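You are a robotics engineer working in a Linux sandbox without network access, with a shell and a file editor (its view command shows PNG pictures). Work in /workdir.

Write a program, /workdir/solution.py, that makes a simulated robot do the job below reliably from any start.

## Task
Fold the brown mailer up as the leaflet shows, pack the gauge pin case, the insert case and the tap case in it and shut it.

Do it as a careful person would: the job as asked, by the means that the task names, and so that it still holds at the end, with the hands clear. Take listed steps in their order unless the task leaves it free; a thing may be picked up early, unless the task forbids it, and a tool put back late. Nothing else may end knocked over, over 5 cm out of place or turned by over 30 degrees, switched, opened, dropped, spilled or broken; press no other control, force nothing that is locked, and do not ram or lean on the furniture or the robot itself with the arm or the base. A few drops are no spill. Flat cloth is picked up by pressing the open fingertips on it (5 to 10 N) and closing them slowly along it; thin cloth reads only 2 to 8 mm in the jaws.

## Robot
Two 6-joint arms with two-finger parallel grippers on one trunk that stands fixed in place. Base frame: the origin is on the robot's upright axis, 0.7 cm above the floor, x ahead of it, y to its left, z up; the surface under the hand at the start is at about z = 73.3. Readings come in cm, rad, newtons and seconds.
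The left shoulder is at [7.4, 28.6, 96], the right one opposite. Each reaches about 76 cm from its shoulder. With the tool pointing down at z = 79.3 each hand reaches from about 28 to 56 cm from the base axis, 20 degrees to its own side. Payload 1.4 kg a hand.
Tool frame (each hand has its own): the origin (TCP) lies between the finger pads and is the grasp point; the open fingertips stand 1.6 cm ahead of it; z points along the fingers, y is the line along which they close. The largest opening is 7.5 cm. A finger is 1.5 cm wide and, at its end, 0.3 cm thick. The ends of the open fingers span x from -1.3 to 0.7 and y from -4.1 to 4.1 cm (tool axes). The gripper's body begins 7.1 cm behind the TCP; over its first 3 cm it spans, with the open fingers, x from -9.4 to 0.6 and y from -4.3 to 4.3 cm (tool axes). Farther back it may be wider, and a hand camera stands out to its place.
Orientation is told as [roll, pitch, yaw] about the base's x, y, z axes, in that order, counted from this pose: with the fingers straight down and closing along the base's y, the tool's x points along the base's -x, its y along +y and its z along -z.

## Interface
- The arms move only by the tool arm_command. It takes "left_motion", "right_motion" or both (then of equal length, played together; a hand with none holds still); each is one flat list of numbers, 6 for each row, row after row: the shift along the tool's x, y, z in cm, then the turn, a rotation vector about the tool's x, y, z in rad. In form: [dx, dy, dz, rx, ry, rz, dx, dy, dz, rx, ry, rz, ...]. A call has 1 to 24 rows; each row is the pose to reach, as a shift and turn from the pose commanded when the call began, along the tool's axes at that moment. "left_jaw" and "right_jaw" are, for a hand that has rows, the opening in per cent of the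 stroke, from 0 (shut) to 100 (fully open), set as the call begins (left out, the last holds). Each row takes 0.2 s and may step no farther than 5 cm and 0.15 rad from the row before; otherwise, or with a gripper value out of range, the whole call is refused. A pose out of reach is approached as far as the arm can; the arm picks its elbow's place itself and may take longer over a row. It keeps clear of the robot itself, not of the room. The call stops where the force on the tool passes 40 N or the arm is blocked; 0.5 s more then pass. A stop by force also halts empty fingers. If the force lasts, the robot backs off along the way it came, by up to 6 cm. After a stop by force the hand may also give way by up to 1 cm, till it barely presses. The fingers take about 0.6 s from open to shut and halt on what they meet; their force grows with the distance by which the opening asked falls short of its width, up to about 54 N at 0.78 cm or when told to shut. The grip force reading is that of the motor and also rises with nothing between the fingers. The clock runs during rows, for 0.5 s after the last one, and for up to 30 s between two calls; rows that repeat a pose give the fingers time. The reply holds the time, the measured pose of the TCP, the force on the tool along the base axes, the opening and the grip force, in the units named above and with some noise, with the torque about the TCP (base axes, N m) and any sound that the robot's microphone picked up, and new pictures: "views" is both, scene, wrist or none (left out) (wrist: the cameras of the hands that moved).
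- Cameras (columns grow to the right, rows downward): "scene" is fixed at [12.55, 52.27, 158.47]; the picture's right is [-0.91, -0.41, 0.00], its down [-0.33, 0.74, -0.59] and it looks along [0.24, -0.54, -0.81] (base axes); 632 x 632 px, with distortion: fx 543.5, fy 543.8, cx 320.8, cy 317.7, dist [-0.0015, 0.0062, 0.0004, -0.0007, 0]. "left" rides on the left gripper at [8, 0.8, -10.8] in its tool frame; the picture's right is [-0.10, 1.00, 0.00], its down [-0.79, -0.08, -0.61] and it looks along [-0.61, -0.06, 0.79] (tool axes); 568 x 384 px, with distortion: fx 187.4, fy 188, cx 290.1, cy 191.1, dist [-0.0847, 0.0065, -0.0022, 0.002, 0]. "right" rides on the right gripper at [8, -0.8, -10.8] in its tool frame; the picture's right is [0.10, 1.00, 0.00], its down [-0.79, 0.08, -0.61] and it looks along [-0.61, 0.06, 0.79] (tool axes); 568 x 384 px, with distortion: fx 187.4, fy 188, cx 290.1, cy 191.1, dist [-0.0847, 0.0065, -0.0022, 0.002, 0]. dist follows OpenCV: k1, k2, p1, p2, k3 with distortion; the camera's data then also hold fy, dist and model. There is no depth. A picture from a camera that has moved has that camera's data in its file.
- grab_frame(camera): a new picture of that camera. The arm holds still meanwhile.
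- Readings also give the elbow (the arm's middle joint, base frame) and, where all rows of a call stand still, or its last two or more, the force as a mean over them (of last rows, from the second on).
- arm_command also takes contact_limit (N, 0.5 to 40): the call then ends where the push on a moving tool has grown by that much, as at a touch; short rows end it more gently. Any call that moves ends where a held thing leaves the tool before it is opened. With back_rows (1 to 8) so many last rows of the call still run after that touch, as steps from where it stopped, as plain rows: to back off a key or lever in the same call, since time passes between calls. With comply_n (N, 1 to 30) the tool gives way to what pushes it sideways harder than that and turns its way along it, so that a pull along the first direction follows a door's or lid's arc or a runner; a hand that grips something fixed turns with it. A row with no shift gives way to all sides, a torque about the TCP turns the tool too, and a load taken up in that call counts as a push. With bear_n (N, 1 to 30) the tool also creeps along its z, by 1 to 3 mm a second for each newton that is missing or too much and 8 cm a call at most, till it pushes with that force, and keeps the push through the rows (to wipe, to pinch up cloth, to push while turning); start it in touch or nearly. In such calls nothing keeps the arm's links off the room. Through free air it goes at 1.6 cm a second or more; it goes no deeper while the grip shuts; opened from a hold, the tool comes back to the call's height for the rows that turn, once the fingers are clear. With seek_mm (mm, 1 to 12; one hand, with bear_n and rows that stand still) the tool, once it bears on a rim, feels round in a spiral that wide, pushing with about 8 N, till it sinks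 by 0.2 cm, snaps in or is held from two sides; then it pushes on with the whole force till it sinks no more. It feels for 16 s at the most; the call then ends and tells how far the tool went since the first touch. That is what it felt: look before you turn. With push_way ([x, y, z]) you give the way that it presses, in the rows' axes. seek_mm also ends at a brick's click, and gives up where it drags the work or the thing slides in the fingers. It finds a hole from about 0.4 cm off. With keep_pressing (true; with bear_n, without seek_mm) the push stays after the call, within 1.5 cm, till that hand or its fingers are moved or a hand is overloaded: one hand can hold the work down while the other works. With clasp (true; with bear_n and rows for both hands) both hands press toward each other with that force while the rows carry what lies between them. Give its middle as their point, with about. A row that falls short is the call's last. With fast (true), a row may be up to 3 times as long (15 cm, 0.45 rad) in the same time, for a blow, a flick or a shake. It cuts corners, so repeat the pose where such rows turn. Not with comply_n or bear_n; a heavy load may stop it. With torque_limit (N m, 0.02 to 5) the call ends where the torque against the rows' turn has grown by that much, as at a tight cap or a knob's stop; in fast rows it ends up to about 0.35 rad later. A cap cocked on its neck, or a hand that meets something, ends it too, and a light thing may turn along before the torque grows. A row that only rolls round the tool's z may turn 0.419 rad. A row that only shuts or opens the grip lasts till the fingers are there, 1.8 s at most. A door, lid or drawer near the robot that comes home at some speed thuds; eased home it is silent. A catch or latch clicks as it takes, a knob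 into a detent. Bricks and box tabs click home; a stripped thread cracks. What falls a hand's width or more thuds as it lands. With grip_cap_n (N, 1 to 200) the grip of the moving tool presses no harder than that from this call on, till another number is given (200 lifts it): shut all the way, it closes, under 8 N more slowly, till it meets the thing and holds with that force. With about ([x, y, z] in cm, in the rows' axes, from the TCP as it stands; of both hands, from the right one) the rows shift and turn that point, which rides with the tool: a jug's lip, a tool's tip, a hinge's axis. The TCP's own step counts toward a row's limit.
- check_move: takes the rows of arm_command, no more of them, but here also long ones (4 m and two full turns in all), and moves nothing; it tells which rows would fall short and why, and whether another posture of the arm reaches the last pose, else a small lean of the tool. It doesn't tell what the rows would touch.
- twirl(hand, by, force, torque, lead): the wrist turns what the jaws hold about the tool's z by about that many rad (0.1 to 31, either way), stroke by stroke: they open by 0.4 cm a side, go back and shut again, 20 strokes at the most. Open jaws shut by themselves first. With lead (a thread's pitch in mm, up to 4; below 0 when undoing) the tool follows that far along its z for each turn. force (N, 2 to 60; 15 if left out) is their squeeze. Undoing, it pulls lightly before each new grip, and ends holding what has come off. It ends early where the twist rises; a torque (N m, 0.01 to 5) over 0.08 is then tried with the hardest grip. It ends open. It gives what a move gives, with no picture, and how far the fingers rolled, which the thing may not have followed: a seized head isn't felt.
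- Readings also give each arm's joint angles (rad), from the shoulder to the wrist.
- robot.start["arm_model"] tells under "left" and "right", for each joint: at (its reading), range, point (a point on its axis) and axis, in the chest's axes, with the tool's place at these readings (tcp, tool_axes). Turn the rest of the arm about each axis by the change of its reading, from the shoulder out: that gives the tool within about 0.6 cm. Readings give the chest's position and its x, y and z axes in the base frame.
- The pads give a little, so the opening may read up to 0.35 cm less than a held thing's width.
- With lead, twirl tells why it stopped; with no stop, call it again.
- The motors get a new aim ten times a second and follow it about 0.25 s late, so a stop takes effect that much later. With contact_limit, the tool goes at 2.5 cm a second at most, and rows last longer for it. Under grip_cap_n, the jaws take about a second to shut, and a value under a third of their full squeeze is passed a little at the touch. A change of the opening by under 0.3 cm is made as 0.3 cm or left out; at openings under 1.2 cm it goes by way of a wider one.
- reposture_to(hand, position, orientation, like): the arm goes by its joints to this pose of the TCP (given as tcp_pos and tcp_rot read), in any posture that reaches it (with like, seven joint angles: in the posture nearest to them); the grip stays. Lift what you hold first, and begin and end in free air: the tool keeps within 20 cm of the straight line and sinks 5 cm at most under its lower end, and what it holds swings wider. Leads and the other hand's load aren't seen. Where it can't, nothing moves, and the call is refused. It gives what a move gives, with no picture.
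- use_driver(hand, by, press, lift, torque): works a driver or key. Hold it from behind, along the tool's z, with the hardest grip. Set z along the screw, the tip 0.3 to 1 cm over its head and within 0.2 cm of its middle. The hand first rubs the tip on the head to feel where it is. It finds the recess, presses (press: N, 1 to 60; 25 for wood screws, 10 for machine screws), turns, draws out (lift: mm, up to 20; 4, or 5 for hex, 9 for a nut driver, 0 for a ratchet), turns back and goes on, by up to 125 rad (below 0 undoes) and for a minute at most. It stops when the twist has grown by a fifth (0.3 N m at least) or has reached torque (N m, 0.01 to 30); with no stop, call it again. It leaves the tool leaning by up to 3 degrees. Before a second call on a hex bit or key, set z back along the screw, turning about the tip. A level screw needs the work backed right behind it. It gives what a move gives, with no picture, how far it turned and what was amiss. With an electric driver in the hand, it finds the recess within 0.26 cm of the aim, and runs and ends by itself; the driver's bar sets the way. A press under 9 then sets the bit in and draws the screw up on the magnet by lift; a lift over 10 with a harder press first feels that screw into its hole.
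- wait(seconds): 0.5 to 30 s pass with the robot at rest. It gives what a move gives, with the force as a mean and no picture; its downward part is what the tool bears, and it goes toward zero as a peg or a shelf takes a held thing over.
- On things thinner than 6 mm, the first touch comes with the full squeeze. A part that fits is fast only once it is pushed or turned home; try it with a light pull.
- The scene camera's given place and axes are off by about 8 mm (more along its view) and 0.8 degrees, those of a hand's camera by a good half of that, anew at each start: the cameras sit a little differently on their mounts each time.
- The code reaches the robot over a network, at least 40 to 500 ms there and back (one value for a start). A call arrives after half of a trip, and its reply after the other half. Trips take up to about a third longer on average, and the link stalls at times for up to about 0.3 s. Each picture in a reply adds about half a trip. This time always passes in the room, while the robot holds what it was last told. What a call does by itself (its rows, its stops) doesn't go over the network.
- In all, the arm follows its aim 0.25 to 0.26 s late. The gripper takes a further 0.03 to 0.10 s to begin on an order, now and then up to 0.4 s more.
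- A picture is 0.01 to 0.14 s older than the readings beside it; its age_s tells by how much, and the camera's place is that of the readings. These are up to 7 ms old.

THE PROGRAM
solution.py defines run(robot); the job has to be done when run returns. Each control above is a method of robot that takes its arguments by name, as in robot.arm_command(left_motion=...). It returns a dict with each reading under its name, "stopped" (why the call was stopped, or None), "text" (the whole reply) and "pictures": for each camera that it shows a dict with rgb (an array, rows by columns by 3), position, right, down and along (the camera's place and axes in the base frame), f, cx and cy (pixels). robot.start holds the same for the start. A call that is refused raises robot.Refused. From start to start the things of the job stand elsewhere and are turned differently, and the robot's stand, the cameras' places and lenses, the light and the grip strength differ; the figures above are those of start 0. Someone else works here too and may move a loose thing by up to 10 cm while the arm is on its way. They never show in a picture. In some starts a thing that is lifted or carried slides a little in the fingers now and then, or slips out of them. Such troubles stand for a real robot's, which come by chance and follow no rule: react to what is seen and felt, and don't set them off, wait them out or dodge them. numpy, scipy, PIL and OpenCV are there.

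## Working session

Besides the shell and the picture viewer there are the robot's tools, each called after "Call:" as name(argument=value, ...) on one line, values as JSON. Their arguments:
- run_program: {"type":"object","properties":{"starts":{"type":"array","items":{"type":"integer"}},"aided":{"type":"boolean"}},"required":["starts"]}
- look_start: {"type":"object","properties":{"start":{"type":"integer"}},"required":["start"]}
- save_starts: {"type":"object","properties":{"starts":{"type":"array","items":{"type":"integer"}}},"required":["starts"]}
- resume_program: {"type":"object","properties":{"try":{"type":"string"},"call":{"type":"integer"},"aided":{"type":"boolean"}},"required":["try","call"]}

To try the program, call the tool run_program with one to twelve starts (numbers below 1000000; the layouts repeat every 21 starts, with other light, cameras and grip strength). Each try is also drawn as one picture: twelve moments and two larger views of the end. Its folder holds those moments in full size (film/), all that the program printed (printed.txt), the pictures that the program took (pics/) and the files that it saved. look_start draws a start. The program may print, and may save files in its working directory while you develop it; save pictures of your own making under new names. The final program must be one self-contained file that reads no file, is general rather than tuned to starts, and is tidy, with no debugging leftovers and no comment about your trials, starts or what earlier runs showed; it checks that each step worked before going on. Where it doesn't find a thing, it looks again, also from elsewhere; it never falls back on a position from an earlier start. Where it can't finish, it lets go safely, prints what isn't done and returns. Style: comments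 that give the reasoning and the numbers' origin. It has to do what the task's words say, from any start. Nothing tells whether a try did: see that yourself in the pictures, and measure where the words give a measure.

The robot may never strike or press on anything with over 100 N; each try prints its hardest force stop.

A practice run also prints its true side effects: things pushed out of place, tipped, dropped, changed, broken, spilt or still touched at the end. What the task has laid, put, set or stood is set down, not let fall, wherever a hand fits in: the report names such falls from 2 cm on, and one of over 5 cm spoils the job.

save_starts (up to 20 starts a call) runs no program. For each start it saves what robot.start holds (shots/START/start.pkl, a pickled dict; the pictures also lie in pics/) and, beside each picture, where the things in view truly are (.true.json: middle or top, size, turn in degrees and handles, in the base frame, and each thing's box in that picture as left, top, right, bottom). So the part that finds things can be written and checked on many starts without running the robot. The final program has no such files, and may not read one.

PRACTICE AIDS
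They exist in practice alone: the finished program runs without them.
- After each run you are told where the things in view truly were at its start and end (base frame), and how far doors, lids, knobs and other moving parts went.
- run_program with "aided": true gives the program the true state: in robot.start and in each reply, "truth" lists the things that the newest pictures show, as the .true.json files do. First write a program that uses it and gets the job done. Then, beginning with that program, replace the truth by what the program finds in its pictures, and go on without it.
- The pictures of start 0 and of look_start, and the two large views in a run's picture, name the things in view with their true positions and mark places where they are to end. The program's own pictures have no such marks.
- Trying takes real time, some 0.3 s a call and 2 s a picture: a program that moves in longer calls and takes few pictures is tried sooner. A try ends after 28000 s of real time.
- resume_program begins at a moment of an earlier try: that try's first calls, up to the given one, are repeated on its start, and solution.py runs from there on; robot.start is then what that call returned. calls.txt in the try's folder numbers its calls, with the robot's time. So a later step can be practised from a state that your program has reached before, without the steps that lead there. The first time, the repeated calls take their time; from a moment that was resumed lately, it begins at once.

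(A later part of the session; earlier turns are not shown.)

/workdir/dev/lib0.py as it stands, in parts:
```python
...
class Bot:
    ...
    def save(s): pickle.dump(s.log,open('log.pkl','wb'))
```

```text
truly, at the start (base frame, cm): brown mailer middle [28.6, 14.2, 74.8], turned -76.0 degrees; gauge pin case middle [37.1, -14.2, 75.5], turned 75.0 degrees; brown mailer inside top [28.9, 14.3, 75.0], turned -76.0 degrees; insert case middle [23.7, 50.6, 75.5], turned -129.0 degrees; tap case middle [50.4, -22.9, 75.5], turned 50.0 degrees; brown mailer left back ear middle [33.6, 27.7, 74.8], turned to 0.0 degrees (shut 90.0, open 0.0); brown mailer back wall middle [36.6, 16.3, 74.8], turned to -0.0 degrees (shut 90.0, open 0.0); brown mailer left outer wall middle [25.4, 26.6, 74.8], turned to -0.0 degrees (shut 90.0, open 0.0); brown mailer left wall top middle [24.7, 29.7, 74.8], turned to 0.0 degrees (shut 90.0, open 0.0); brown mailer left lid wing middle [41.9, 28.7, 74.8], turned to 0.0 degrees (shut 90.0, open 0.0); brown mailer lid middle [44.5, 18.2, 74.8], turned to -0.0 degrees (shut 90.0, open 0.0); brown mailer left inner wall middle [23.9, 32.8, 74.8], turned to 0.0 degrees (shut 90.0, open 0.0); brown mailer left front ear middle [17.7, 23.7, 74.8], turned to -0.0 degrees (shut 90.0, open 0.0); brown mailer front wall middle [20.5, 12.2, 74.8], turned to 0.0 degrees (shut 90.0, open 0.0); brown mailer right back ear middle [39.4, 4.7, 74.8], turned to 0.0 degrees (shut 90.0, open 0.0); brown mailer tuck flap middle [52.0, 20.1, 74.8], turned to -0.0 degrees (shut 90.0, open 0.0)
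truly, at the end (base frame, cm): brown mailer right wall top middle [41.9, -8.8, 80.7], turned to 82.5 degrees (shut 90.0, open 0.0); brown mailer left wall top middle [32.4, 7.7, 80.6], turned to 91.6 degrees (shut 90.0, open 0.0); brown mailer right lid wing middle [41.5, -8.0, 78.3], turned to 90.6 degrees (shut 90.0, open 0.0); brown mailer left lid wing middle [32.9, 7.0, 78.3], turned to 89.7 degrees (shut 90.0, open 0.0); brown mailer right outer wall middle [42.1, -9.1, 77.8], turned to 89.6 degrees (shut 90.0, open 0.0); brown mailer left outer wall middle [32.2, 8.0, 77.8], turned to 89.5 degrees (shut 90.0, open 0.0); brown mailer right inner wall middle [41.7, -8.5, 77.9], turned to 96.7 degrees (shut 90.0, open 0.0); brown mailer left inner wall middle [32.6, 7.4, 77.8], turned to 87.7 degrees (shut 90.0, open 0.0); brown mailer lid middle [37.2, -0.5, 80.4], turned to 91.4 degrees (shut 90.0, open 0.0); brown mailer front wall middle [32.4, -3.3, 77.7], turned to 89.3 degrees (shut 90.0, open 0.0); brown mailer back wall middle [41.8, 2.1, 77.7], turned to 91.2 degrees (shut 90.0, open 0.0); leaflet middle [77.4, 14.5, 87.9], turned -85.0 degrees
truly, parts that move: brown mailer left back ear turns from 90 (shut) to 0 (open) degrees: 0 at the start, -13.4 to 151.1 on the way, 89.5 at the end; brown mailer back wall turns from 90 (shut) to 0 (open) degrees: -0 at the start, -0 to 147.5 on the way, 91.2 at the end; brown mailer left outer wall turns from 90 (shut) to 0 (open) degrees: -0 at the start, -0 to 90.6 on the way, 89.5 at the end; brown mailer left wall top turns from 90 (shut) to 0 (open) degrees: 0 at the start, -0.1 to 99.2 on the way, 91.6 at the end; brown mailer left lid wing turns from 90 (shut) to 0 (open) degrees: 0 at the start, 0 to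 156.4 on the way, 89.7 at the end; brown mailer lid turns from 90 (shut) to 0 (open) degrees: -0 at the start, -39.8 to 91.4 on the way, 91.4 at the end; brown mailer left inner wall turns from 90 (shut) to 0 (open) degrees: 0 at the start, 0 to 95 on the way, 87.7 at the end; brown mailer left front ear turns from 90 (shut) to 0 (open) degrees: -0 at the start, -43.6 to 149.9 on the way, 89.5 at the end
The mailer is packed and shut.

start 238: the program ran to its end; ended at 1761 s after 896 calls; force stops 0; side effects: none; picture: runs/073_start238/film.png
truly, at the start (base frame, cm): brown mailer middle [40.5, 16.7, 74.4], turned -151.0 degrees; gauge pin case middle [25.6, -16.3, 75.1], turned -16.0 degrees; brown mailer inside top [40.7, 16.3, 74.5], turned -151.0 degrees; insert case middle [31.9, 38.1, 75.0], turned 30.0 degrees; tap case middle [46.2, -20.6, 75.0], turned 15.0 degrees; brown mailer front wall middle [36.5, 24.0, 74.4], turned to 0.0 degrees (shut 90.0, open 0.0); brown mailer right front ear middle [26.2, 18.2, 74.4], turned to -0.0 degrees (shut 90.0, open 0.0); brown mailer right back ear middle [34.0, 3.8, 74.4], turned to 0.0 degrees (shut 90.0, open 0.0); brown mailer right outer wall middle [29.3, 10.6, 74.4], turned to -0.0 degrees (shut 90.0, open 0.0); brown mailer right lid wing middle [38.9, -3.0, 74.4], turned to 0.0 degrees (shut 90.0, open 0.0); brown mailer right inner wall middle [23.7, 7.5, 74.4], turned to 0.0 degrees (shut 90.0, open 0.0); brown mailer right wall top middle [26.5, 9.0, 74.4], turned to 0.0 degrees (shut 90.0, open 0.0); brown mailer back wall middle [44.5, 9.4, 74.4], turned to -0.0 degrees (shut 90.0, open 0.0); brown mailer left front ear middle [47.0, 29.6, 74.4], turned to -0.0 degrees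 (shut 90.0, open 0.0); brown mailer left outer wall middle [51.7, 22.8, 74.4], turned to -0.0 degrees (shut 90.0, open 0.0); brown mailer left wall top middle [54.5, 24.4, 74.4], turned to 0.0 degrees (shut 90.0, open 0.0)
truly, at the end (base frame, cm): brown mailer left wall top middle [31.8, 15.3, 80.2], turned to 89.0 degrees (shut 90.0, open 0.0); brown mailer left lid wing middle [32.4, 14.7, 77.8], turned to 90.5 degrees (shut 90.0, open 0.0); brown mailer left inner wall middle [32.1, 15.0, 77.4], turned to 90.3 degrees (shut 90.0, open 0.0); brown mailer left outer wall middle [31.6, 15.6, 77.3], turned to 89.5 degrees (shut 90.0, open 0.0); brown mailer lid middle [38.1, 8.2, 80.0], turned to 91.4 degrees (shut 90.0, open 0.0); brown mailer back wall middle [42.1, 11.6, 77.3], turned to 91.1 degrees (shut 90.0, open 0.0); brown mailer front wall middle [33.9, 4.6, 77.3], turned to 89.3 degrees (shut 90.0, open 0.0); brown mailer right wall top middle [44.3, 0.9, 80.2], turned to 86.6 degrees (shut 90.0, open 0.0); brown mailer right inner wall middle [44.0, 1.2, 77.4], turned to 92.7 degrees (shut 90.0, open 0.0); brown mailer right outer wall middle [44.5, 0.7, 77.3], turned to 89.5 degrees (shut 90.0, open 0.0); leaflet middle [75.3, -4.8, 87.5], turned -82.0 degrees
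truly, parts that move: brown mailer front wall turns from 90 (shut) to 0 (open) degrees: 0 at the start, 0 to 152.3 on the way, 89.3 at the end; brown mailer right front ear turns from 90 (shut) to 0 (open) degrees: -0 at the start, -44 to 151.8 on the way, 89.5 at the end; brown mailer right back ear turns from 90 (shut) to 0 (open) degrees: 0 at the start, -39.9 to 156.7 on the way, 89.5 at the end; brown mailer right outer wall turns from 90 (shut) to 0 (open) degrees: -0 at the start, -0.1 to 90.5 on the way, 89.5 at the end; brown mailer right lid wing turns from 90 (shut) to 0 (open) degrees: 0 at the start, -29 to 156.6 on the way, 91 at the end; brown mailer right inner wall turns from 90 (shut) to 0 (open) degrees: 0 at the start, 0 to 94.1 on the way, 92.7 at the end; brown mailer right wall top turns from 90 (shut) to 0 (open) degrees: 0 at the start, 0 to 98.9 on the way, 86.6 at the end; brown mailer back wall turns from 90 (shut) to 0 (open) degrees: -0 at the start, -0.1 to 150.2 on the way, 91.1 at the end
The mailer is packed and shut.

start 239: the program ran to its end; ended at 1699 s after 886 calls; force stops 0; side effects: none; picture: runs/073_start239/film.png
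truly, at the start (base frame, cm): brown mailer middle [50.5, 20.1, 74.7], turned 149.0 degrees; gauge pin case middle [54.7, -11.8, 75.4], turned 59.0 degrees; brown mailer inside top [50.2, 19.7, 74.8], turned 149.0 degrees; insert case middle [41.1, 57.1, 75.3], turned -113.0 degrees; tap case middle [43.3, -17.5, 75.3], turned -109.0 degrees; brown mailer right wall top middle [36.8, 28.4, 74.7], turned to 0.0 degrees (shut 90.0, open 0.0); brown mailer right outer wall middle [39.6, 26.7, 74.7], turned to -0.0 degrees (shut 90.0, open 0.0); brown mailer right inner wall middle [34.1, 30.1, 74.7], turned to 0.0 degrees (shut 90.0, open 0.0); brown mailer right back ear middle [36.1, 19.3, 74.7], turned to 0.0 degrees (shut 90.0, open 0.0); brown mailer tuck flap middle [37.8, -0.6, 74.7], turned to -0.0 degrees (shut 90.0, open 0.0); brown mailer right lid wing middle [32.6, 11.7, 74.7], turned to 0.0 degrees (shut 90.0, open 0.0); brown mailer right front ear middle [44.6, 33.2, 74.7], turned to -0.0 degrees (shut 90.0, open 0.0); brown mailer lid middle [41.9, 6.1, 74.7], turned to -0.0 degrees (shut 90.0, open 0.0); brown mailer back wall middle [46.1, 13.0, 74.7], turned to -0.0 degrees (shut 90.0, open 0.0); brown mailer front wall middle [54.8, 27.1, 74.7], turned to 0.0 degrees (shut 90.0, open 0.0); brown mailer left lid wing middle [51.1, 0.4, 74.7], turned to 0.0 degrees (shut 90.0, open 0.0)
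truly, at the end (base frame, cm): brown mailer right wall top middle [41.2, -19.9, 80.5], turned to 86.4 degrees (shut 90.0, open 0.0); brown mailer lid middle [41.3, -10.4, 80.2], turned to 91.3 degrees (shut 90.0, open 0.0); brown mailer right lid wing middle [41.3, -19.0, 78.1], turned to 91.8 degrees (shut 90.0, open 0.0); brown mailer right inner wall middle [41.2, -19.5, 77.7], turned to 92.9 degrees (shut 90.0, open 0.0); brown mailer right outer wall middle [41.2, -20.2, 77.6], turned to 89.5 degrees (shut 90.0, open 0.0); brown mailer front wall middle [35.9, -10.3, 77.5], turned to 89.2 degrees (shut 90.0, open 0.0); brown mailer back wall middle [46.6, -10.4, 77.6], turned to 91.2 degrees (shut 90.0, open 0.0); brown mailer left wall top middle [41.4, -0.9, 80.5], turned to 82.7 degrees (shut 90.0, open 0.0); brown mailer left inner wall middle [41.4, -1.2, 77.7], turned to 96.5 degrees (shut 90.0, open 0.0); brown mailer left outer wall middle [41.4, -0.5, 77.6], turned to 89.6 degrees (shut 90.0, open 0.0)
truly, parts that move: brown mailer right wall top turns from 90 (shut) to 0 (open) degrees: 0 at the start, 0 to 98.7 on the way, 86.4 at the end; brown mailer right outer wall turns from 90 (shut) to 0 (open) degrees: -0 at the start, -0 to 90.5 on the way, 89.5 at the end; brown mailer right inner wall turns from 90 (shut) to 0 (open) degrees: 0 at the start, 0 to 102.2 on the way, 92.9 at the end; brown mailer right back ear turns from 90 (shut) to 0 (open) degrees: 0 at the start, -28 to 161.7 on the way, 89.5 at the end; brown mailer tuck flap turns from 90 (shut) to 0 (open) degrees: -0 at the start, -14.5 to 129.5 on the way, 88.3 at the end; brown mailer right lid wing turns from 90 (shut) to 0 (open) degrees: 0 at the start, -21.4 to 156.7 on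 the way, 91.8 at the end; brown mailer right front ear turns from 90 (shut) to 0 (open) degrees: -0 at the start, -50 to 156.7 on the way, 89.5 at the end; brown mailer lid turns from 90 (shut) to 0 (open) degrees: -0 at the start, -19.7 to 91.3 on the way, 91.3 at the end
The mailer is packed and shut.

start 242: the program ran to its end; ended at 1842 s after 859 calls; force stops 0; side effects: none; picture: runs/073_start242/film.png
truly, at the start (base frame, cm): brown mailer middle [47.9, 13.7, 73.6], turned 150.0 degrees; gauge pin case middle [54.1, -28.3, 74.3], turned -70.0 degrees; brown mailer inside top [47.7, 13.3, 73.8], turned 150.0 degrees; insert case middle [52.8, 32.0, 74.3], turned -22.0 degrees; tap case middle [68.4, -26.4, 74.3], turned -64.0 degrees; brown mailer right inner wall middle [31.4, 23.3, 73.6], turned to 0.0 degrees (shut 90.0, open 0.0); brown mailer right front ear middle [41.8, 26.7, 73.6], turned to -0.0 degrees (shut 90.0, open 0.0); brown mailer right wall top middle [34.1, 21.7, 73.6], turned to 0.0 degrees (shut 90.0, open 0.0); brown mailer right outer wall middle [36.9, 20.1, 73.6], turned to -0.0 degrees (shut 90.0, open 0.0); brown mailer right back ear middle [33.6, 12.6, 73.6], turned to 0.0 degrees (shut 90.0, open 0.0)
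truly, at the end (base frame, cm): brown mailer right wall top middle [42.8, -20.5, 79.5], turned to 88.5 degrees (shut 90.0, open 0.0); brown mailer lid middle [43.1, -11.0, 79.2], turned to 91.4 degrees (shut 90.0, open 0.0); brown mailer right lid wing middle [42.9, -19.7, 77.1], turned to 90.0 degrees (shut 90.0, open 0.0); brown mailer right outer wall middle [42.8, -20.8, 76.6], turned to 89.5 degrees (shut 90.0, open 0.0); brown mailer front wall middle [37.7, -10.8, 76.5], turned to 89.3 degrees (shut 90.0, open 0.0); brown mailer tuck flap middle [38.0, -10.8, 76.4], turned to 88.1 degrees (shut 90.0, open 0.0); brown mailer back wall middle [48.4, -11.1, 76.6], turned to 91.1 degrees (shut 90.0, open 0.0); brown mailer left wall top middle [43.4, -1.4, 79.5], turned to 87.1 degrees (shut 90.0, open 0.0); brown mailer left inner wall middle [43.4, -1.8, 76.6], turned to 92.2 degrees (shut 90.0, open 0.0); brown mailer left outer wall middle [43.4, -1.1, 76.6], turned to 89.5 degrees (shut 90.0, open 0.0)
truly, parts that move: brown mailer right inner wall turns from 90 (shut) to 0 (open) degrees: 0 at the start, 0 to 92.3 on the way, 90.8 at the end; brown mailer right front ear turns from 90 (shut) to 0 (open) degrees: -0 at the start, -51.5 to 154.3 on the way, 89.5 at the end; brown mailer right wall top turns from 90 (shut) to 0 (open) degrees: 0 at the start, 0 to 98.9 on the way, 88.5 at the end; brown mailer right outer wall turns from 90 (shut) to 0 (open) degrees: -0 at the start, -0 to 90.5 on the way, 89.5 at the end; brown mailer right back ear turns from 90 (shut) to 0 (open) degrees: 0 at the start, -26.8 to 156.5 on the way, 89.5 at the end; brown mailer back wall turns from 90 (shut) to 0 (open) degrees: -0 at the start, -0.1 to 147.5 on the way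, 91.1 at the end; brown mailer right lid wing turns from 90 (shut) to 0 (open) degrees: 0 at the start, -18.7 to 156.3 on the way, 90 at the end; brown mailer front wall turns from 90 (shut) to 0 (open) degrees: 0 at the start, 0 to 154.3 on the way, 89.3 at the end
The mailer is packed and shut.

start 250: the program ran to its end; ended at 1597 s after 918 calls; force stops 0; side effects: none; picture: runs/073_start250/film.png
truly, at the start (base frame, cm): brown mailer middle [54.4, 13.4, 74.7], turned 79.0 degrees; gauge pin case middle [74.8, -13.5, 75.4], turned 152.0 degrees; brown mailer inside top [54.1, 13.5, 74.9], turned 79.0 degrees; insert case middle [68.8, 40.6, 75.4], turned -118.0 degrees; tap case middle [49.3, -22.0, 75.4], turned 66.0 degrees; brown mailer left lid wing middle [36.2, 6.0, 74.7], turned to 0.0 degrees (shut 90.0, open 0.0); brown mailer tuck flap middle [30.7, 18.1, 74.7], turned to -0.0 degrees (shut 90.0, open 0.0); brown mailer left back ear middle [44.1, 3.3, 74.7], turned to 0.0 degrees (shut 90.0, open 0.0); brown mailer lid middle [38.3, 16.6, 74.7], turned to -0.0 degrees (shut 90.0, open 0.0); brown mailer right lid wing middle [40.3, 27.2, 74.7], turned to 0.0 degrees (shut 90.0, open 0.0); brown mailer left inner wall middle [50.7, -5.4, 74.7], turned to 0.0 degrees (shut 90.0, open 0.0); brown mailer left wall top middle [51.3, -2.3, 74.7], turned to 0.0 degrees (shut 90.0, open 0.0); brown mailer left outer wall middle [52.0, 0.9, 74.7], turned to -0.0 degrees (shut 90.0, open 0.0); brown mailer back wall middle [46.3, 15.0, 74.7], turned to -0.0 degrees (shut 90.0, open 0.0); brown mailer right back ear middle [48.7, 26.6, 74.7], turned to 0.0 degrees (shut 90.0, open 0.0); brown mailer right outer wall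 middle [56.9, 25.9, 74.7], turned to -0.0 degrees (shut 90.0, open 0.0)
truly, at the end (base frame, cm): brown mailer middle [47.9, -11.8, 74.7], turned -150.0 degrees; brown mailer right wall top middle [39.7, -16.5, 80.5], turned to 85.7 degrees (shut 90.0, open 0.0); brown mailer right lid wing middle [40.4, -16.2, 78.2], turned to 90.7 degrees (shut 90.0, open 0.0); brown mailer right outer wall middle [39.4, -16.7, 77.6], turned to 89.5 degrees (shut 90.0, open 0.0); brown mailer right inner wall middle [40.0, -16.4, 77.7], turned to 93.6 degrees (shut 90.0, open 0.0); brown mailer lid middle [47.9, -11.9, 80.3], turned to 91.3 degrees (shut 90.0, open 0.0); brown mailer back wall middle [50.6, -16.5, 77.6], turned to 91.2 degrees (shut 90.0, open 0.0); brown mailer front wall middle [45.2, -7.1, 77.6], turned to 89.2 degrees (shut 90.0, open 0.0); brown mailer left wall top middle [56.2, -7.1, 80.5], turned to 87.5 degrees (shut 90.0, open 0.0); brown mailer left inner wall middle [55.9, -7.3, 77.7], turned to 91.8 degrees (shut 90.0, open 0.0); brown mailer left outer wall middle [56.5, -6.9, 77.6], turned to 89.5 degrees (shut 90.0, open 0.0)
truly, parts that move: brown mailer left lid wing turns from 90 (shut) to 0 (open) degrees: 0 at the start, 0 to 156.8 on the way, 90.1 at the end; brown mailer tuck flap turns from 90 (shut) to 0 (open) degrees: -0 at the start, -14.6 to 121.8 on the way, 88.2 at the end; brown mailer left back ear turns from 90 (shut) to 0 (open) degrees: 0 at the start, -27.8 to 150.4 on the way, 89.5 at the end; brown mailer lid turns from 90 (shut) to 0 (open) degrees: -0 at the start, -34.8 to 91.4 on the way, 91.3 at the end; brown mailer right lid wing turns from 90 (shut) to 0 (open) degrees: 0 at the start, -18.7 to 156.4 on the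 way, 90.7 at the end; brown mailer left inner wall turns from 90 (shut) to 0 (open) degrees: 0 at the start, 0 to 100.4 on the way, 91.8 at the end; brown mailer left wall top turns from 90 (shut) to 0 (open) degrees: 0 at the start, -0.1 to 99.3 on the way, 87.5 at the end; brown mailer left outer wall turns from 90 (shut) to 0 (open) degrees: -0 at the start, -0 to 90.4 on the way, 89.5 at the end
The mailer is packed and shut.

start 251: the program ran to its end; ended at 1685 s after 933 calls; force stops 0; side effects: none; picture: runs/073_start251/film.png
truly, at the start (base frame, cm): brown mailer middle [47.7, 3.8, 73.9], turned -89.0 degrees; gauge pin case middle [41.5, -27.0, 74.6], turned 24.0 degrees; brown mailer inside top [48.1, 3.8, 74.1], turned -89.0 degrees; insert case middle [68.5, 25.6, 74.6], turned 134.0 degrees; tap case middle [58.8, -16.6, 74.6], turned -140.0 degrees; brown mailer left front ear middle [39.2, 15.5, 73.9], turned to -0.0 degrees (shut 90.0, open 0.0); brown mailer left outer wall middle [47.4, 16.5, 73.9], turned to -0.0 degrees (shut 90.0, open 0.0); brown mailer right front ear middle [39.8, -8.3, 73.9], turned to -0.0 degrees (shut 90.0, open 0.0); brown mailer left wall top middle [47.3, 19.8, 73.9], turned to 0.0 degrees (shut 90.0, open 0.0); brown mailer left inner wall middle [47.2, 23.0, 73.9], turned to 0.0 degrees (shut 90.0, open 0.0); brown mailer front wall middle [39.4, 3.6, 73.9], turned to 0.0 degrees (shut 90.0, open 0.0); brown mailer right inner wall middle [48.1, -15.4, 73.9], turned to 0.0 degrees (shut 90.0, open 0.0); brown mailer right wall top middle [48.0, -12.2, 73.9], turned to 0.0 degrees (shut 90.0, open 0.0); brown mailer right outer wall middle [48.0, -8.9, 73.9], turned to -0.0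 degrees (shut 90.0, open 0.0); brown mailer left back ear middle [55.5, 15.9, 73.9], turned to 0.0 degrees (shut 90.0, open 0.0); brown mailer back wall middle [56.0, 4.0, 73.9], turned to -0.0 degrees (shut 90.0, open 0.0)
truly, at the end (base frame, cm): brown mailer right wall top middle [40.5, -19.9, 79.8], turned to 86.7 degrees (shut 90.0, open 0.0); brown mailer right lid wing middle [40.7, -19.1, 77.4], turned to 89.0 degrees (shut 90.0, open 0.0); brown mailer lid middle [41.2, -10.4, 79.5], turned to 91.4 degrees (shut 90.0, open 0.0); brown mailer right outer wall middle [40.5, -20.2, 76.9], turned to 89.5 degrees (shut 90.0, open 0.0); brown mailer front wall middle [35.8, -10.0, 76.8], turned to 89.3 degrees (shut 90.0, open 0.0); brown mailer left wall top middle [41.8, -0.9, 79.8], turned to 85.0 degrees (shut 90.0, open 0.0); brown mailer left inner wall middle [41.8, -1.3, 76.9], turned to 94.3 degrees (shut 90.0, open 0.0); brown mailer left outer wall middle [41.8, -0.6, 76.9], turned to 89.5 degrees (shut 90.0, open 0.0)
truly, parts that move: brown mailer left front ear turns from 90 (shut) to 0 (open) degrees: -0 at the start, -41 to 144.9 on the way, 89.5 at the end; brown mailer left outer wall turns from 90 (shut) to 0 (open) degrees: -0 at the start, -0 to 90.5 on the way, 89.5 at the end; brown mailer right front ear turns from 90 (shut) to 0 (open) degrees: -0 at the start, -41 to 152.2 on the way, 89.5 at the end; brown mailer left wall top turns from 90 (shut) to 0 (open) degrees: 0 at the start, -0.1 to 98.9 on the way, 85 at the end; brown mailer left inner wall turns from 90 (shut) to 0 (open) degrees: 0 at the start, 0 to 96.9 on the way, 94.3 at the end; brown mailer front wall turns from 90 (shut) to 0 (open) degrees: 0 at the start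, 0 to 151.5 on the way, 89.3 at the end; brown mailer right inner wall turns from 90 (shut) to 0 (open) degrees: 0 at the start, 0 to 93.6 on the way, 92.6 at the end; brown mailer right wall top turns from 90 (shut) to 0 (open) degrees: 0 at the start, -0.1 to 99.3 on the way, 86.7 at the end
pry the front wall up: the right hand was stopped on its way
pack the gauge pin case: the right hand has missed the gauge pin case
The mailer is packed and shut.

start 252: the program ran to its end; ended at 1419 s after 858 calls; force stops 0; side effects: none; picture: runs/073_start252/film.png
truly, at the start (base frame, cm): brown mailer middle [37.2, -4.1, 74.2], turned -42.0 degrees; gauge pin case middle [28.9, -28.2, 74.9], turned 29.0 degrees; brown mailer inside top [37.4, -3.8, 74.4], turned -42.0 degrees; insert case middle [36.2, 35.1, 74.9], turned 78.0 degrees; tap case middle [51.4, -39.7, 74.9], turned 176.0 degrees; brown mailer left wall top middle [25.2, 6.5, 74.2], turned to 0.0 degrees (shut 90.0, open 0.0); brown mailer left outer wall middle [27.6, 4.3, 74.2], turned to -0.0 degrees (shut 90.0, open 0.0); brown mailer left inner wall middle [22.8, 8.6, 74.2], turned to 0.0 degrees (shut 90.0, open 0.0); brown mailer left back ear middle [33.7, 9.9, 74.2], turned to 0.0 degrees (shut 90.0, open 0.0); brown mailer right front ear middle [40.6, -18.1, 74.2], turned to -0.0 degrees (shut 90.0, open 0.0); brown mailer left front ear middle [22.9, -2.4, 74.2], turned to -0.0 degrees (shut 90.0, open 0.0); brown mailer front wall middle [31.7, -10.3, 74.2], turned to 0.0 degrees (shut 90.0, open 0.0); brown mailer left lid wing middle [40.0, 15.4, 74.2], turned to 0.0 degrees (shut 90.0, open 0.0); brown mailer back wall middle [42.7, 2.1, 74.2], turned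 to -0.0 degrees (shut 90.0, open 0.0); brown mailer right outer wall middle [46.7, -12.6, 74.2], turned to -0.0 degrees (shut 90.0, open 0.0); brown mailer right wall top middle [49.1, -14.7, 74.2], turned to 0.0 degrees (shut 90.0, open 0.0)
truly, at the end (base frame, cm): brown mailer left wall top middle [34.0, 15.2, 80.0], turned to 86.1 degrees (shut 90.0, open 0.0); brown mailer left lid wing middle [34.7, 14.6, 77.7], turned to 91.7 degrees (shut 90.0, open 0.0); brown mailer left outer wall middle [33.8, 15.5, 77.1], turned to 89.5 degrees (shut 90.0, open 0.0); brown mailer left inner wall middle [34.3, 15.0, 77.2], turned to 93.2 degrees (shut 90.0, open 0.0); brown mailer lid middle [40.3, 8.1, 79.8], turned to 91.4 degrees (shut 90.0, open 0.0); brown mailer back wall middle [44.3, 11.6, 77.1], turned to 91.1 degrees (shut 90.0, open 0.0); brown mailer front wall middle [36.2, 4.5, 77.1], turned to 89.3 degrees (shut 90.0, open 0.0); brown mailer right wall top middle [46.5, 0.9, 80.0], turned to 87.7 degrees (shut 90.0, open 0.0); brown mailer right inner wall middle [46.3, 1.2, 77.2], turned to 91.6 degrees (shut 90.0, open 0.0); brown mailer right outer wall middle [46.7, 0.6, 77.1], turned to 89.5 degrees (shut 90.0, open 0.0)
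truly, parts that move: brown mailer left wall top turns from 90 (shut) to 0 (open) degrees: 0 at the start, -0.1 to 98.9 on the way, 86.1 at the end; brown mailer left outer wall turns from 90 (shut) to 0 (open) degrees: -0 at the start, -0 to 90.5 on the way, 89.5 at the end; brown mailer left inner wall turns from 90 (shut) to 0 (open) degrees: 0 at the start, 0 to 95.4 on the way, 93.2 at the end; brown mailer left back ear turns from 90 (shut) to 0 (open) degrees: 0 at the start, -27 to 155.6 on the way, 89.5 at the end; brown mailer right front ear turns from 90 (shut) to 0 (open) degrees: -0 at the start, -44.1 to 150.4 on the way, 89.5 at the end; brown mailer left front ear turns from 90 (shut) to 0 (open) degrees: -0 at the start, -44.1 to 155.1 on the way, 89.5 at the end; brown mailer front wall turns from 90 (shut) to 0 (open) degrees: 0 at the start, 0 to 152.3 on the way, 89.3 at the end; brown mailer left lid wing turns from 90 (shut) to 0 (open) degrees: 0 at the start, -18.1 to 158.1 on the way, 91.7 at the end
The mailer is packed and shut.

start 253: the program ran to its end; ended at 1719 s after 864 calls; force stops 0; side effects: none; picture: runs/073_start253/film.png
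truly, at the start (base frame, cm): brown mailer middle [41.6, -2.5, 73.6], turned -35.0 degrees; gauge pin case middle [40.9, -23.6, 74.3], turned -95.0 degrees; brown mailer inside top [41.9, -2.2, 73.8], turned -35.0 degrees; insert case middle [30.0, 29.3, 74.3], turned -68.0 degrees; tap case middle [64.5, -28.1, 74.3], turned 48.0 degrees; brown mailer left wall top middle [28.6, 6.8, 73.6], turned to 0.0 degrees (shut 90.0, open 0.0); brown mailer left inner wall middle [26.0, 8.6, 73.6], turned to 0.0 degrees (shut 90.0, open 0.0); brown mailer left outer wall middle [31.2, 4.9, 73.6], turned to -0.0 degrees (shut 90.0, open 0.0); brown mailer left front ear middle [27.2, -2.3, 73.6], turned to -0.0 degrees (shut 90.0, open 0.0); brown mailer front wall middle [36.8, -9.2, 73.6], turned to 0.0 degrees (shut 90.0, open 0.0); brown mailer right front ear middle [46.6, -16.0, 73.6], turned to -0.0 degrees (shut 90.0, open 0.0); brown mailer left back ear middle [36.7, 11.0, 73.6], turned to 0.0 degrees (shut 90.0, open 0.0); brown mailer left lid wing middle [42.4, 17.2, 73.6], turned to 0.0 degrees (shut 90.0, open 0.0); brown mailer back wall middle [46.4, 4.3, 73.6], turned to -0.0 degrees (shut 90.0, open 0.0); brown mailer right outer wall middle [52.0, -9.9, 73.6], turned to -0.0 degrees (shut 90.0, open 0.0); brown mailer right wall top middle [54.7, -11.7, 73.6], turned to 0.0 degrees (shut 90.0, open 0.0)
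truly, at the end (base frame, cm): brown mailer right wall top middle [41.6, -20.8, 79.5], turned to 82.0 degrees (shut 90.0, open 0.0); brown mailer lid middle [42.2, -11.3, 79.2], turned to 91.3 degrees (shut 90.0, open 0.0); brown mailer right lid wing middle [41.7, -20.0, 77.1], turned to 91.1 degrees (shut 90.0, open 0.0); brown mailer right inner wall middle [41.6, -20.4, 76.7], turned to 97.2 degrees (shut 90.0, open 0.0); brown mailer right outer wall middle [41.5, -21.1, 76.5], turned to 89.6 degrees (shut 90.0, open 0.0); brown mailer front wall middle [36.7, -11.0, 76.5], turned to 89.2 degrees (shut 90.0, open 0.0); brown mailer left wall top middle [42.8, -1.8, 79.4], turned to 87.8 degrees (shut 90.0, open 0.0); brown mailer left lid wing middle [42.8, -2.7, 77.1], turned to 91.3 degrees (shut 90.0, open 0.0); brown mailer left inner wall middle [42.7, -2.2, 76.6], turned to 91.5 degrees (shut 90.0, open 0.0); brown mailer left outer wall middle [42.8, -1.5, 76.5], turned to 89.5 degrees (shut 90.0, open 0.0)
truly, parts that move: brown mailer left wall top turns from 90 (shut) to 0 (open) degrees: 0 at the start, 0 to 99.1 on the way, 87.8 at the end; brown mailer left inner wall turns from 90 (shut) to 0 (open) degrees: 0 at the start, 0 to 93.8 on the way, 91.5 at the end; brown mailer left outer wall turns from 90 (shut) to 0 (open) degrees: -0 at the start, -0.1 to 90.5 on the way, 89.5 at the end; brown mailer left front ear turns from 90 (shut) to 0 (open) degrees: -0 at the start, -44 to 157.9 on the way, 89.5 at the end; brown mailer front wall turns from 90 (shut) to 0 (open) degrees: 0 at the start, 0 to 152.2 on the way, 89.2 at the end; brown mailer right front ear turns from 90 (shut) to 0 (open) degrees: -0 at the start, -44 to 156.3 on the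 way, 89.5 at the end; brown mailer left back ear turns from 90 (shut) to 0 (open) degrees: 0 at the start, -40.9 to 148.8 on the way, 89.5 at the end; brown mailer left lid wing turns from 90 (shut) to 0 (open) degrees: 0 at the start, -29.9 to 156.2 on the way, 91.3 at the end
The mailer is packed and shut.

start 254: the program ran to its end; ended at 1539 s after 878 calls; force stops 0; side effects: none; picture: runs/073_start254/film.png
truly, at the start (base frame, cm): brown mailer middle [34.1, 5.8, 74.4], turned 147.0 degrees; gauge pin case middle [56.6, -18.3, 75.1], turned 173.0 degrees; brown mailer inside top [33.9, 5.4, 74.5], turned 147.0 degrees; insert case middle [35.9, 30.4, 75.0], turned -21.0 degrees; tap case middle [45.4, -25.8, 75.0], turned -148.0 degrees; brown mailer right front ear middle [28.7, 19.1, 74.4], turned to -0.0 degrees (shut 90.0, open 0.0); brown mailer right outer wall middle [23.4, 12.8, 74.4], turned to -0.0 degrees (shut 90.0, open 0.0); brown mailer front wall middle [38.6, 12.7, 74.4], turned to 0.0 degrees (shut 90.0, open 0.0); brown mailer right wall top middle [20.7, 14.5, 74.4], turned to -0.0 degrees (shut 90.0, open 0.0); brown mailer right inner wall middle [18.1, 16.3, 74.4], turned to 0.0 degrees (shut 90.0, open 0.0); brown mailer right back ear middle [19.7, 5.4, 74.4], turned to 0.0 degrees (shut 90.0, open 0.0); brown mailer back wall middle [29.5, -1.2, 74.4], turned to -0.0 degrees (shut 90.0, open 0.0); brown mailer left front ear middle [48.5, 6.1, 74.4], turned to -0.0 degrees (shut 90.0, open 0.0); brown mailer left outer wall middle [44.8, -1.2, 74.4], turned to -0.0 degrees (shut 90.0, open 0.0); brown mailer right lid wing middle [16.0, -2.1, 74.4], turned to 0.0 degrees (shut 90.0, open 0.0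); brown mailer lid middle [25.1, -8.0, 74.4], turned to -0.0 degrees (shut 90.0, open 0.0)
truly, at the end (base frame, cm): brown mailer left wall top middle [33.2, 14.1, 80.2], turned to 86.5 degrees (shut 90.0, open 0.0); brown mailer left lid wing middle [33.8, 13.4, 77.8], turned to 91.3 degrees (shut 90.0, open 0.0); brown mailer left outer wall middle [33.0, 14.3, 77.3], turned to 89.5 degrees (shut 90.0, open 0.0); brown mailer left inner wall middle [33.4, 13.8, 77.4], turned to 92.8 degrees (shut 90.0, open 0.0); brown mailer lid middle [39.2, 6.7, 80.0], turned to 91.3 degrees (shut 90.0, open 0.0); brown mailer back wall middle [43.3, 10.0, 77.3], turned to 91.2 degrees (shut 90.0, open 0.0); brown mailer front wall middle [35.0, 3.2, 77.3], turned to 89.2 degrees (shut 90.0, open 0.0); brown mailer right wall top middle [45.2, -0.7, 80.2], turned to 86.8 degrees (shut 90.0, open 0.0); brown mailer right outer wall middle [45.4, -1.0, 77.3], turned to 89.5 degrees (shut 90.0, open 0.0); brown mailer right inner wall middle [44.9, -0.4, 77.4], turned to 92.5 degrees (shut 90.0, open 0.0)
truly, parts that move: brown mailer right front ear turns from 90 (shut) to 0 (open) degrees: -0 at the start, -46.3 to 158 on the way, 89.5 at the end; brown mailer right outer wall turns from 90 (shut) to 0 (open) degrees: -0 at the start, -0 to 90.5 on the way, 89.5 at the end; brown mailer front wall turns from 90 (shut) to 0 (open) degrees: 0 at the start, 0 to 152.9 on the way, 89.2 at the end; brown mailer right wall top turns from 90 (shut) to 0 (open) degrees: -0 at the start, -0 to 99.1 on the way, 86.8 at the end; brown mailer right inner wall turns from 90 (shut) to 0 (open) degrees: 0 at the start, 0 to 93.7 on the way, 92.5 at the end; brown mailer right back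 ear turns from 90 (shut) to 0 (open) degrees: 0 at the start, -26.4 to 153.6 on the way, 89.5 at the end; brown mailer back wall turns from 90 (shut) to 0 (open) degrees: -0 at the start, -0 to 147.9 on the way, 91.2 at the end; brown mailer left front ear turns from 90 (shut) to 0 (open) degrees: -0 at the start, -46.3 to 151.1 on the way, 89.5 at the end
The mailer is packed and shut.
```

```bash
cd /workdir; cmp solution.py bak/final073.py && echo same; wc solution.py; ls runs | grep '^073'; ls runs/073_start235 runs/073_start235/film; cat runs/073_start235/printed.txt; echo ----; cat runs/073_start251/printed.txt
```

```text
same
  2601  16602 129096 solution.py
073_start234
073_start235
073_start236
073_start237
073_start238
073_start239
073_start242
073_start250
073_start251
073_start252
073_start253
073_start254
runs/073_start235:
calls.txt
film
film.png
pics
printed.txt
solution.py

runs/073_start235/film:
00_0s.png
01_209s.png
02_538s.png
03_834s.png
04_970s.png
05_1106s.png
06_1307s.png
07_1401s.png
08_1490s.png
09_1625s.png
10_1695s.png
11_1803s.png
pry the front wall up: the right hand was stopped on its way
pry the front wall up: the right hand was stopped on its way
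The mailer is packed and shut.
----
pry the front wall up: the right hand was stopped on its way
pack the gauge pin case: the right hand has missed the gauge pin case
The mailer is packed and shut.
```

View /workdir/runs/073_start235/film.png

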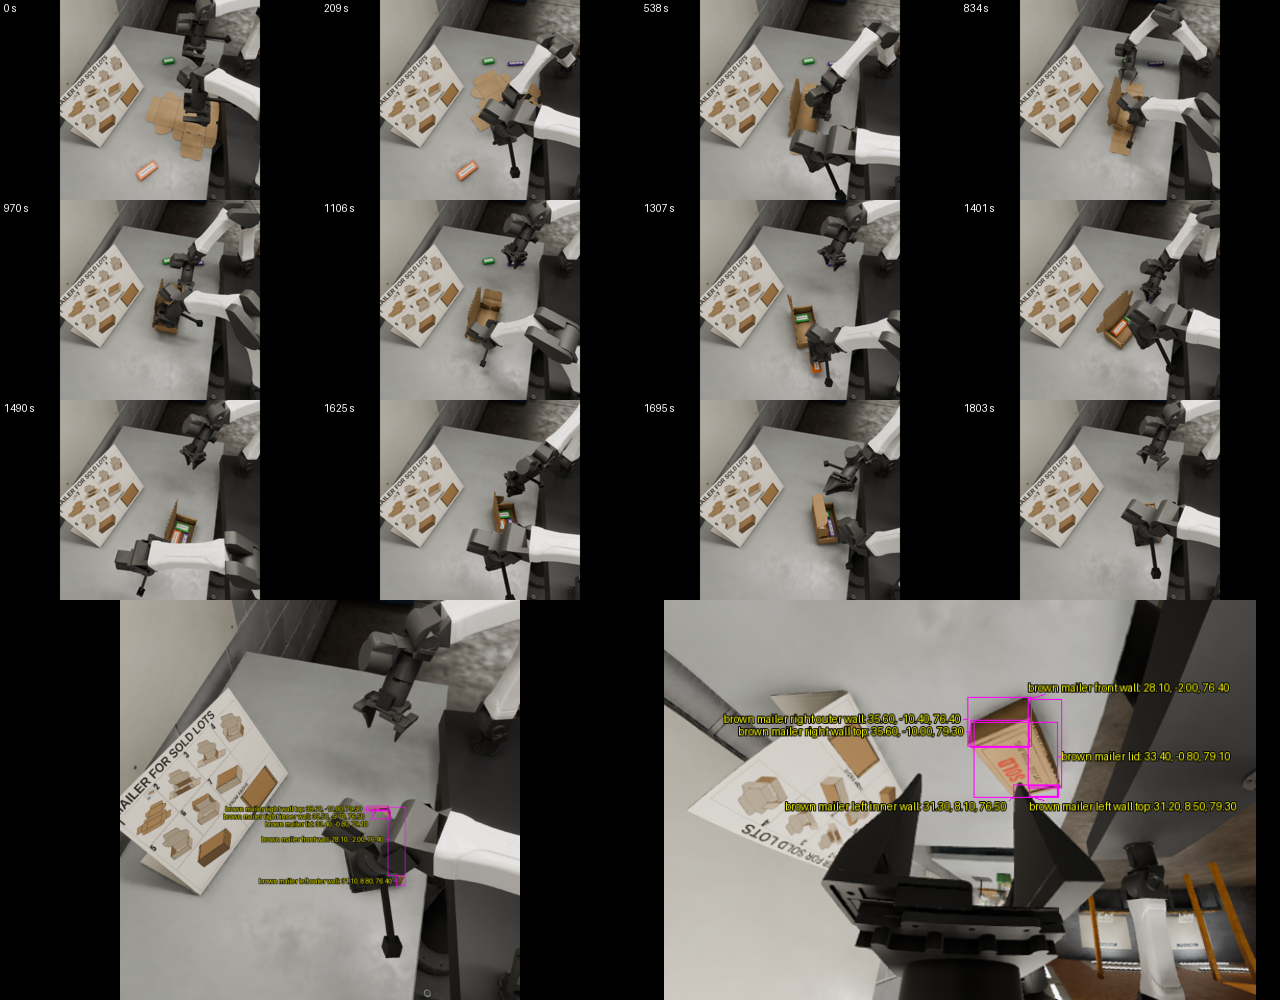

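View /workdir/runs/073_start251/film.png

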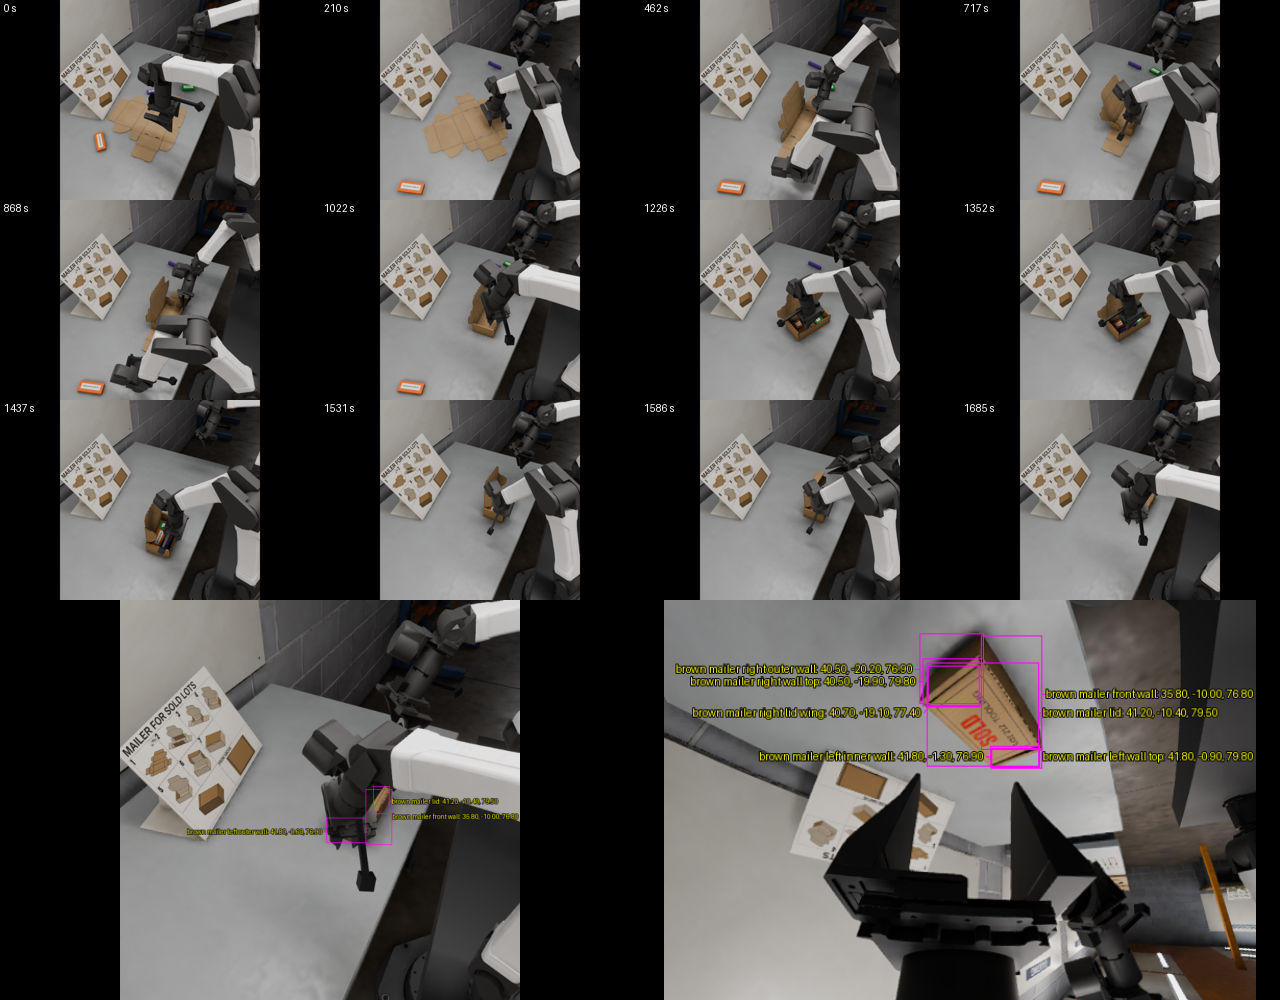

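```bash
cd /workdir; head -5 runs/073_start235/calls.txt | cut -c1-400; for d in runs/073_start*; do echo "== $d $(wc -l < $d/calls.txt)"; cat $d/printed.txt; grep -i -E "left the|thud|slip|stopp|crack" $d/calls.txt | cut -c1-260 | head -8; done
```

```text
1 4.1 s arm_command
2 7.8 s arm_command
3 8.0 s grab_frame
4 8.4 s grab_frame
5 8.7 s grab_frame
== runs/073_start234 845
The mailer is packed and shut.
== runs/073_start235 1010
pry the front wall up: the right hand was stopped on its way
pry the front wall up: the right hand was stopped on its way
The mailer is packed and shut.
== runs/073_start236 886
The mailer is packed and shut.
== runs/073_start237 933
The mailer is packed and shut.
== runs/073_start238 896
The mailer is packed and shut.
== runs/073_start239 886
The mailer is packed and shut.
== runs/073_start242 859
The mailer is packed and shut.
== runs/073_start250 918
The mailer is packed and shut.
== runs/073_start251 933
pry the front wall up: the right hand was stopped on its way
pack the gauge pin case: the right hand has missed the gauge pin case
The mailer is packed and shut.
== runs/073_start252 858
The mailer is packed and shut.
== runs/073_start253 864
The mailer is packed and shut.
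== runs/073_start254 878
The mailer is packed and shut.
```

```bash
cd /workdir; grep -n "stopped on its way" -B12 -A4 solution.py | head -80; grep -n "^def run" -A75 solution.py; ls runs/073_start235/pics | wc -l; ls runs/073_start235/pics | grep png | head -120 | tr '\n' ' '
```

```text
1004-        q, room = joints_for(side, goal.p, goal.R)
1005-        if room < 0:
1006-            raise Trouble(f"the {side} hand cannot reach {goal.p.round()}")
1007-        width = max(arm.opening, opening or 0)
1008-        first, last = self.doorstep(side, here, arm.opening), self.doorstep(side, goal, width)
1009-        start, end = (np.clip(joints_for(side, pose.p, pose.R)[0], Q_LOW, Q_HIGH) for pose in (first, last))
1010-        way = chain(side, self.route(side, start, end, width))
1011-        self.tracker.moved_to(side, q - self.tracker.offset(side))
1012-        legs = [([first], 8, {})] * (first is not here)
1013-        legs += [([Pose(p, R) for p, R in zip(way.p, way.R)], 22, {} if opening is None else {side: opening})]
1014-        for path, speed, jaws in legs + [([goal], 8, {})] * (last is not goal):
1015-            if not self.move({side: path}, speed, jaws):
1016:                raise Trouble(f"the {side} hand was stopped on its way")
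1017-        self.settle(side, within=0.8)
1018-
1019-
1020-# A posture high up on the arm's own side, from which its camera overlooks the middle of the bench.
2592:def run(robot):
2593-    cell, steps = Cell(robot), list(job())
2594-    while steps and carry_out(cell, steps[0]):
2595-        steps.pop(0)
2596-    undone = list(dict.fromkeys(step.what for step in steps))
2597-    try:
2598-        clear_hands(cell)
2599-    except Trouble as trouble:
2600-        undone.append(f"take the hands clear ({trouble})")
2601-    print("Not done: " + "; ".join(undone) if undone else "The mailer is packed and shut.")
534
000_left.png 000_right.png 000_scene.png 004_left.png 005_right.png 006_scene.png 009_left.png 011_right.png 015_left.png 016_right.png 020_left.png 021_right.png 025_left.png 026_right.png 030_right.png 044_left.png 045_right.png 046_scene.png 049_right.png 064_left.png 065_right.png 066_scene.png 069_right.png 087_right.png 095_left.png 096_right.png 097_scene.png 1001_left.png 1002_right.png 1003_scene.png 1012_left.png 1013_right.png 1014_scene.png 1019_left.png 101_left.png 1020_right.png 1021_scene.png 102_right.png 103_scene.png 1042_left.png 1043_right.png 1044_scene.png 111_left.png 112_right.png 113_scene.png 127_left.png 128_right.png 129_scene.png 132_left.png 133_right.png 134_scene.png 137_left.png 138_right.png 139_scene.png 159_left.png 160_right.png 161_scene.png 168_left.png 169_right.png 170_scene.png 173_left.png 174_right.png 175_scene.png 184_left.png 185_right.png 186_scene.png 201_left.png 202_right.png 203_scene.png 211_left.png 212_right.png 213_scene.png 225_left.png 226_right.png 227_scene.png 231_left.png 249_left.png 251_left.png 252_right.png 253_scene.png 264_left.png 265_right.png 266_scene.png 269_left.png 270_right.png 271_scene.png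 272_left.png 273_right.png 274_scene.png 276_left.png 277_right.png 278_scene.png 300_left.png 301_right.png 302_scene.png 309_left.png 310_right.png 311_scene.png 323_left.png 324_right.png 325_scene.png 330_left.png 331_right.png 332_scene.png 342_left.png 343_right.png 344_scene.png 348_left.png 349_right.png 350_scene.png 366_left.png 367_right.png 368_scene.png 375_left.png 376_right.png 377_scene.png 383_left.png 384_right.png 385_scene.png 393_left.png 
```

```bash
cd /workdir; python3 - <<'E'
from PIL import Image, ImageDraw
import glob
ds=sorted(glob.glob('runs/073_start*'))
W,H=444,300
M=Image.new('RGB',(W*3,H*4))
for i,d in enumerate(ds):
    im=Image.open(d+'/film.png').convert('RGB').crop((664,600,1256,1000)).resize((W,H))
    ImageDraw.Draw(im).text((4,4),d[-3:],fill=(255,0,0))
    M.paste(im,((i%3)*W,(i//3)*H))
M.save('/tmp/ends073.png')
E
```

```text
(no output)
```

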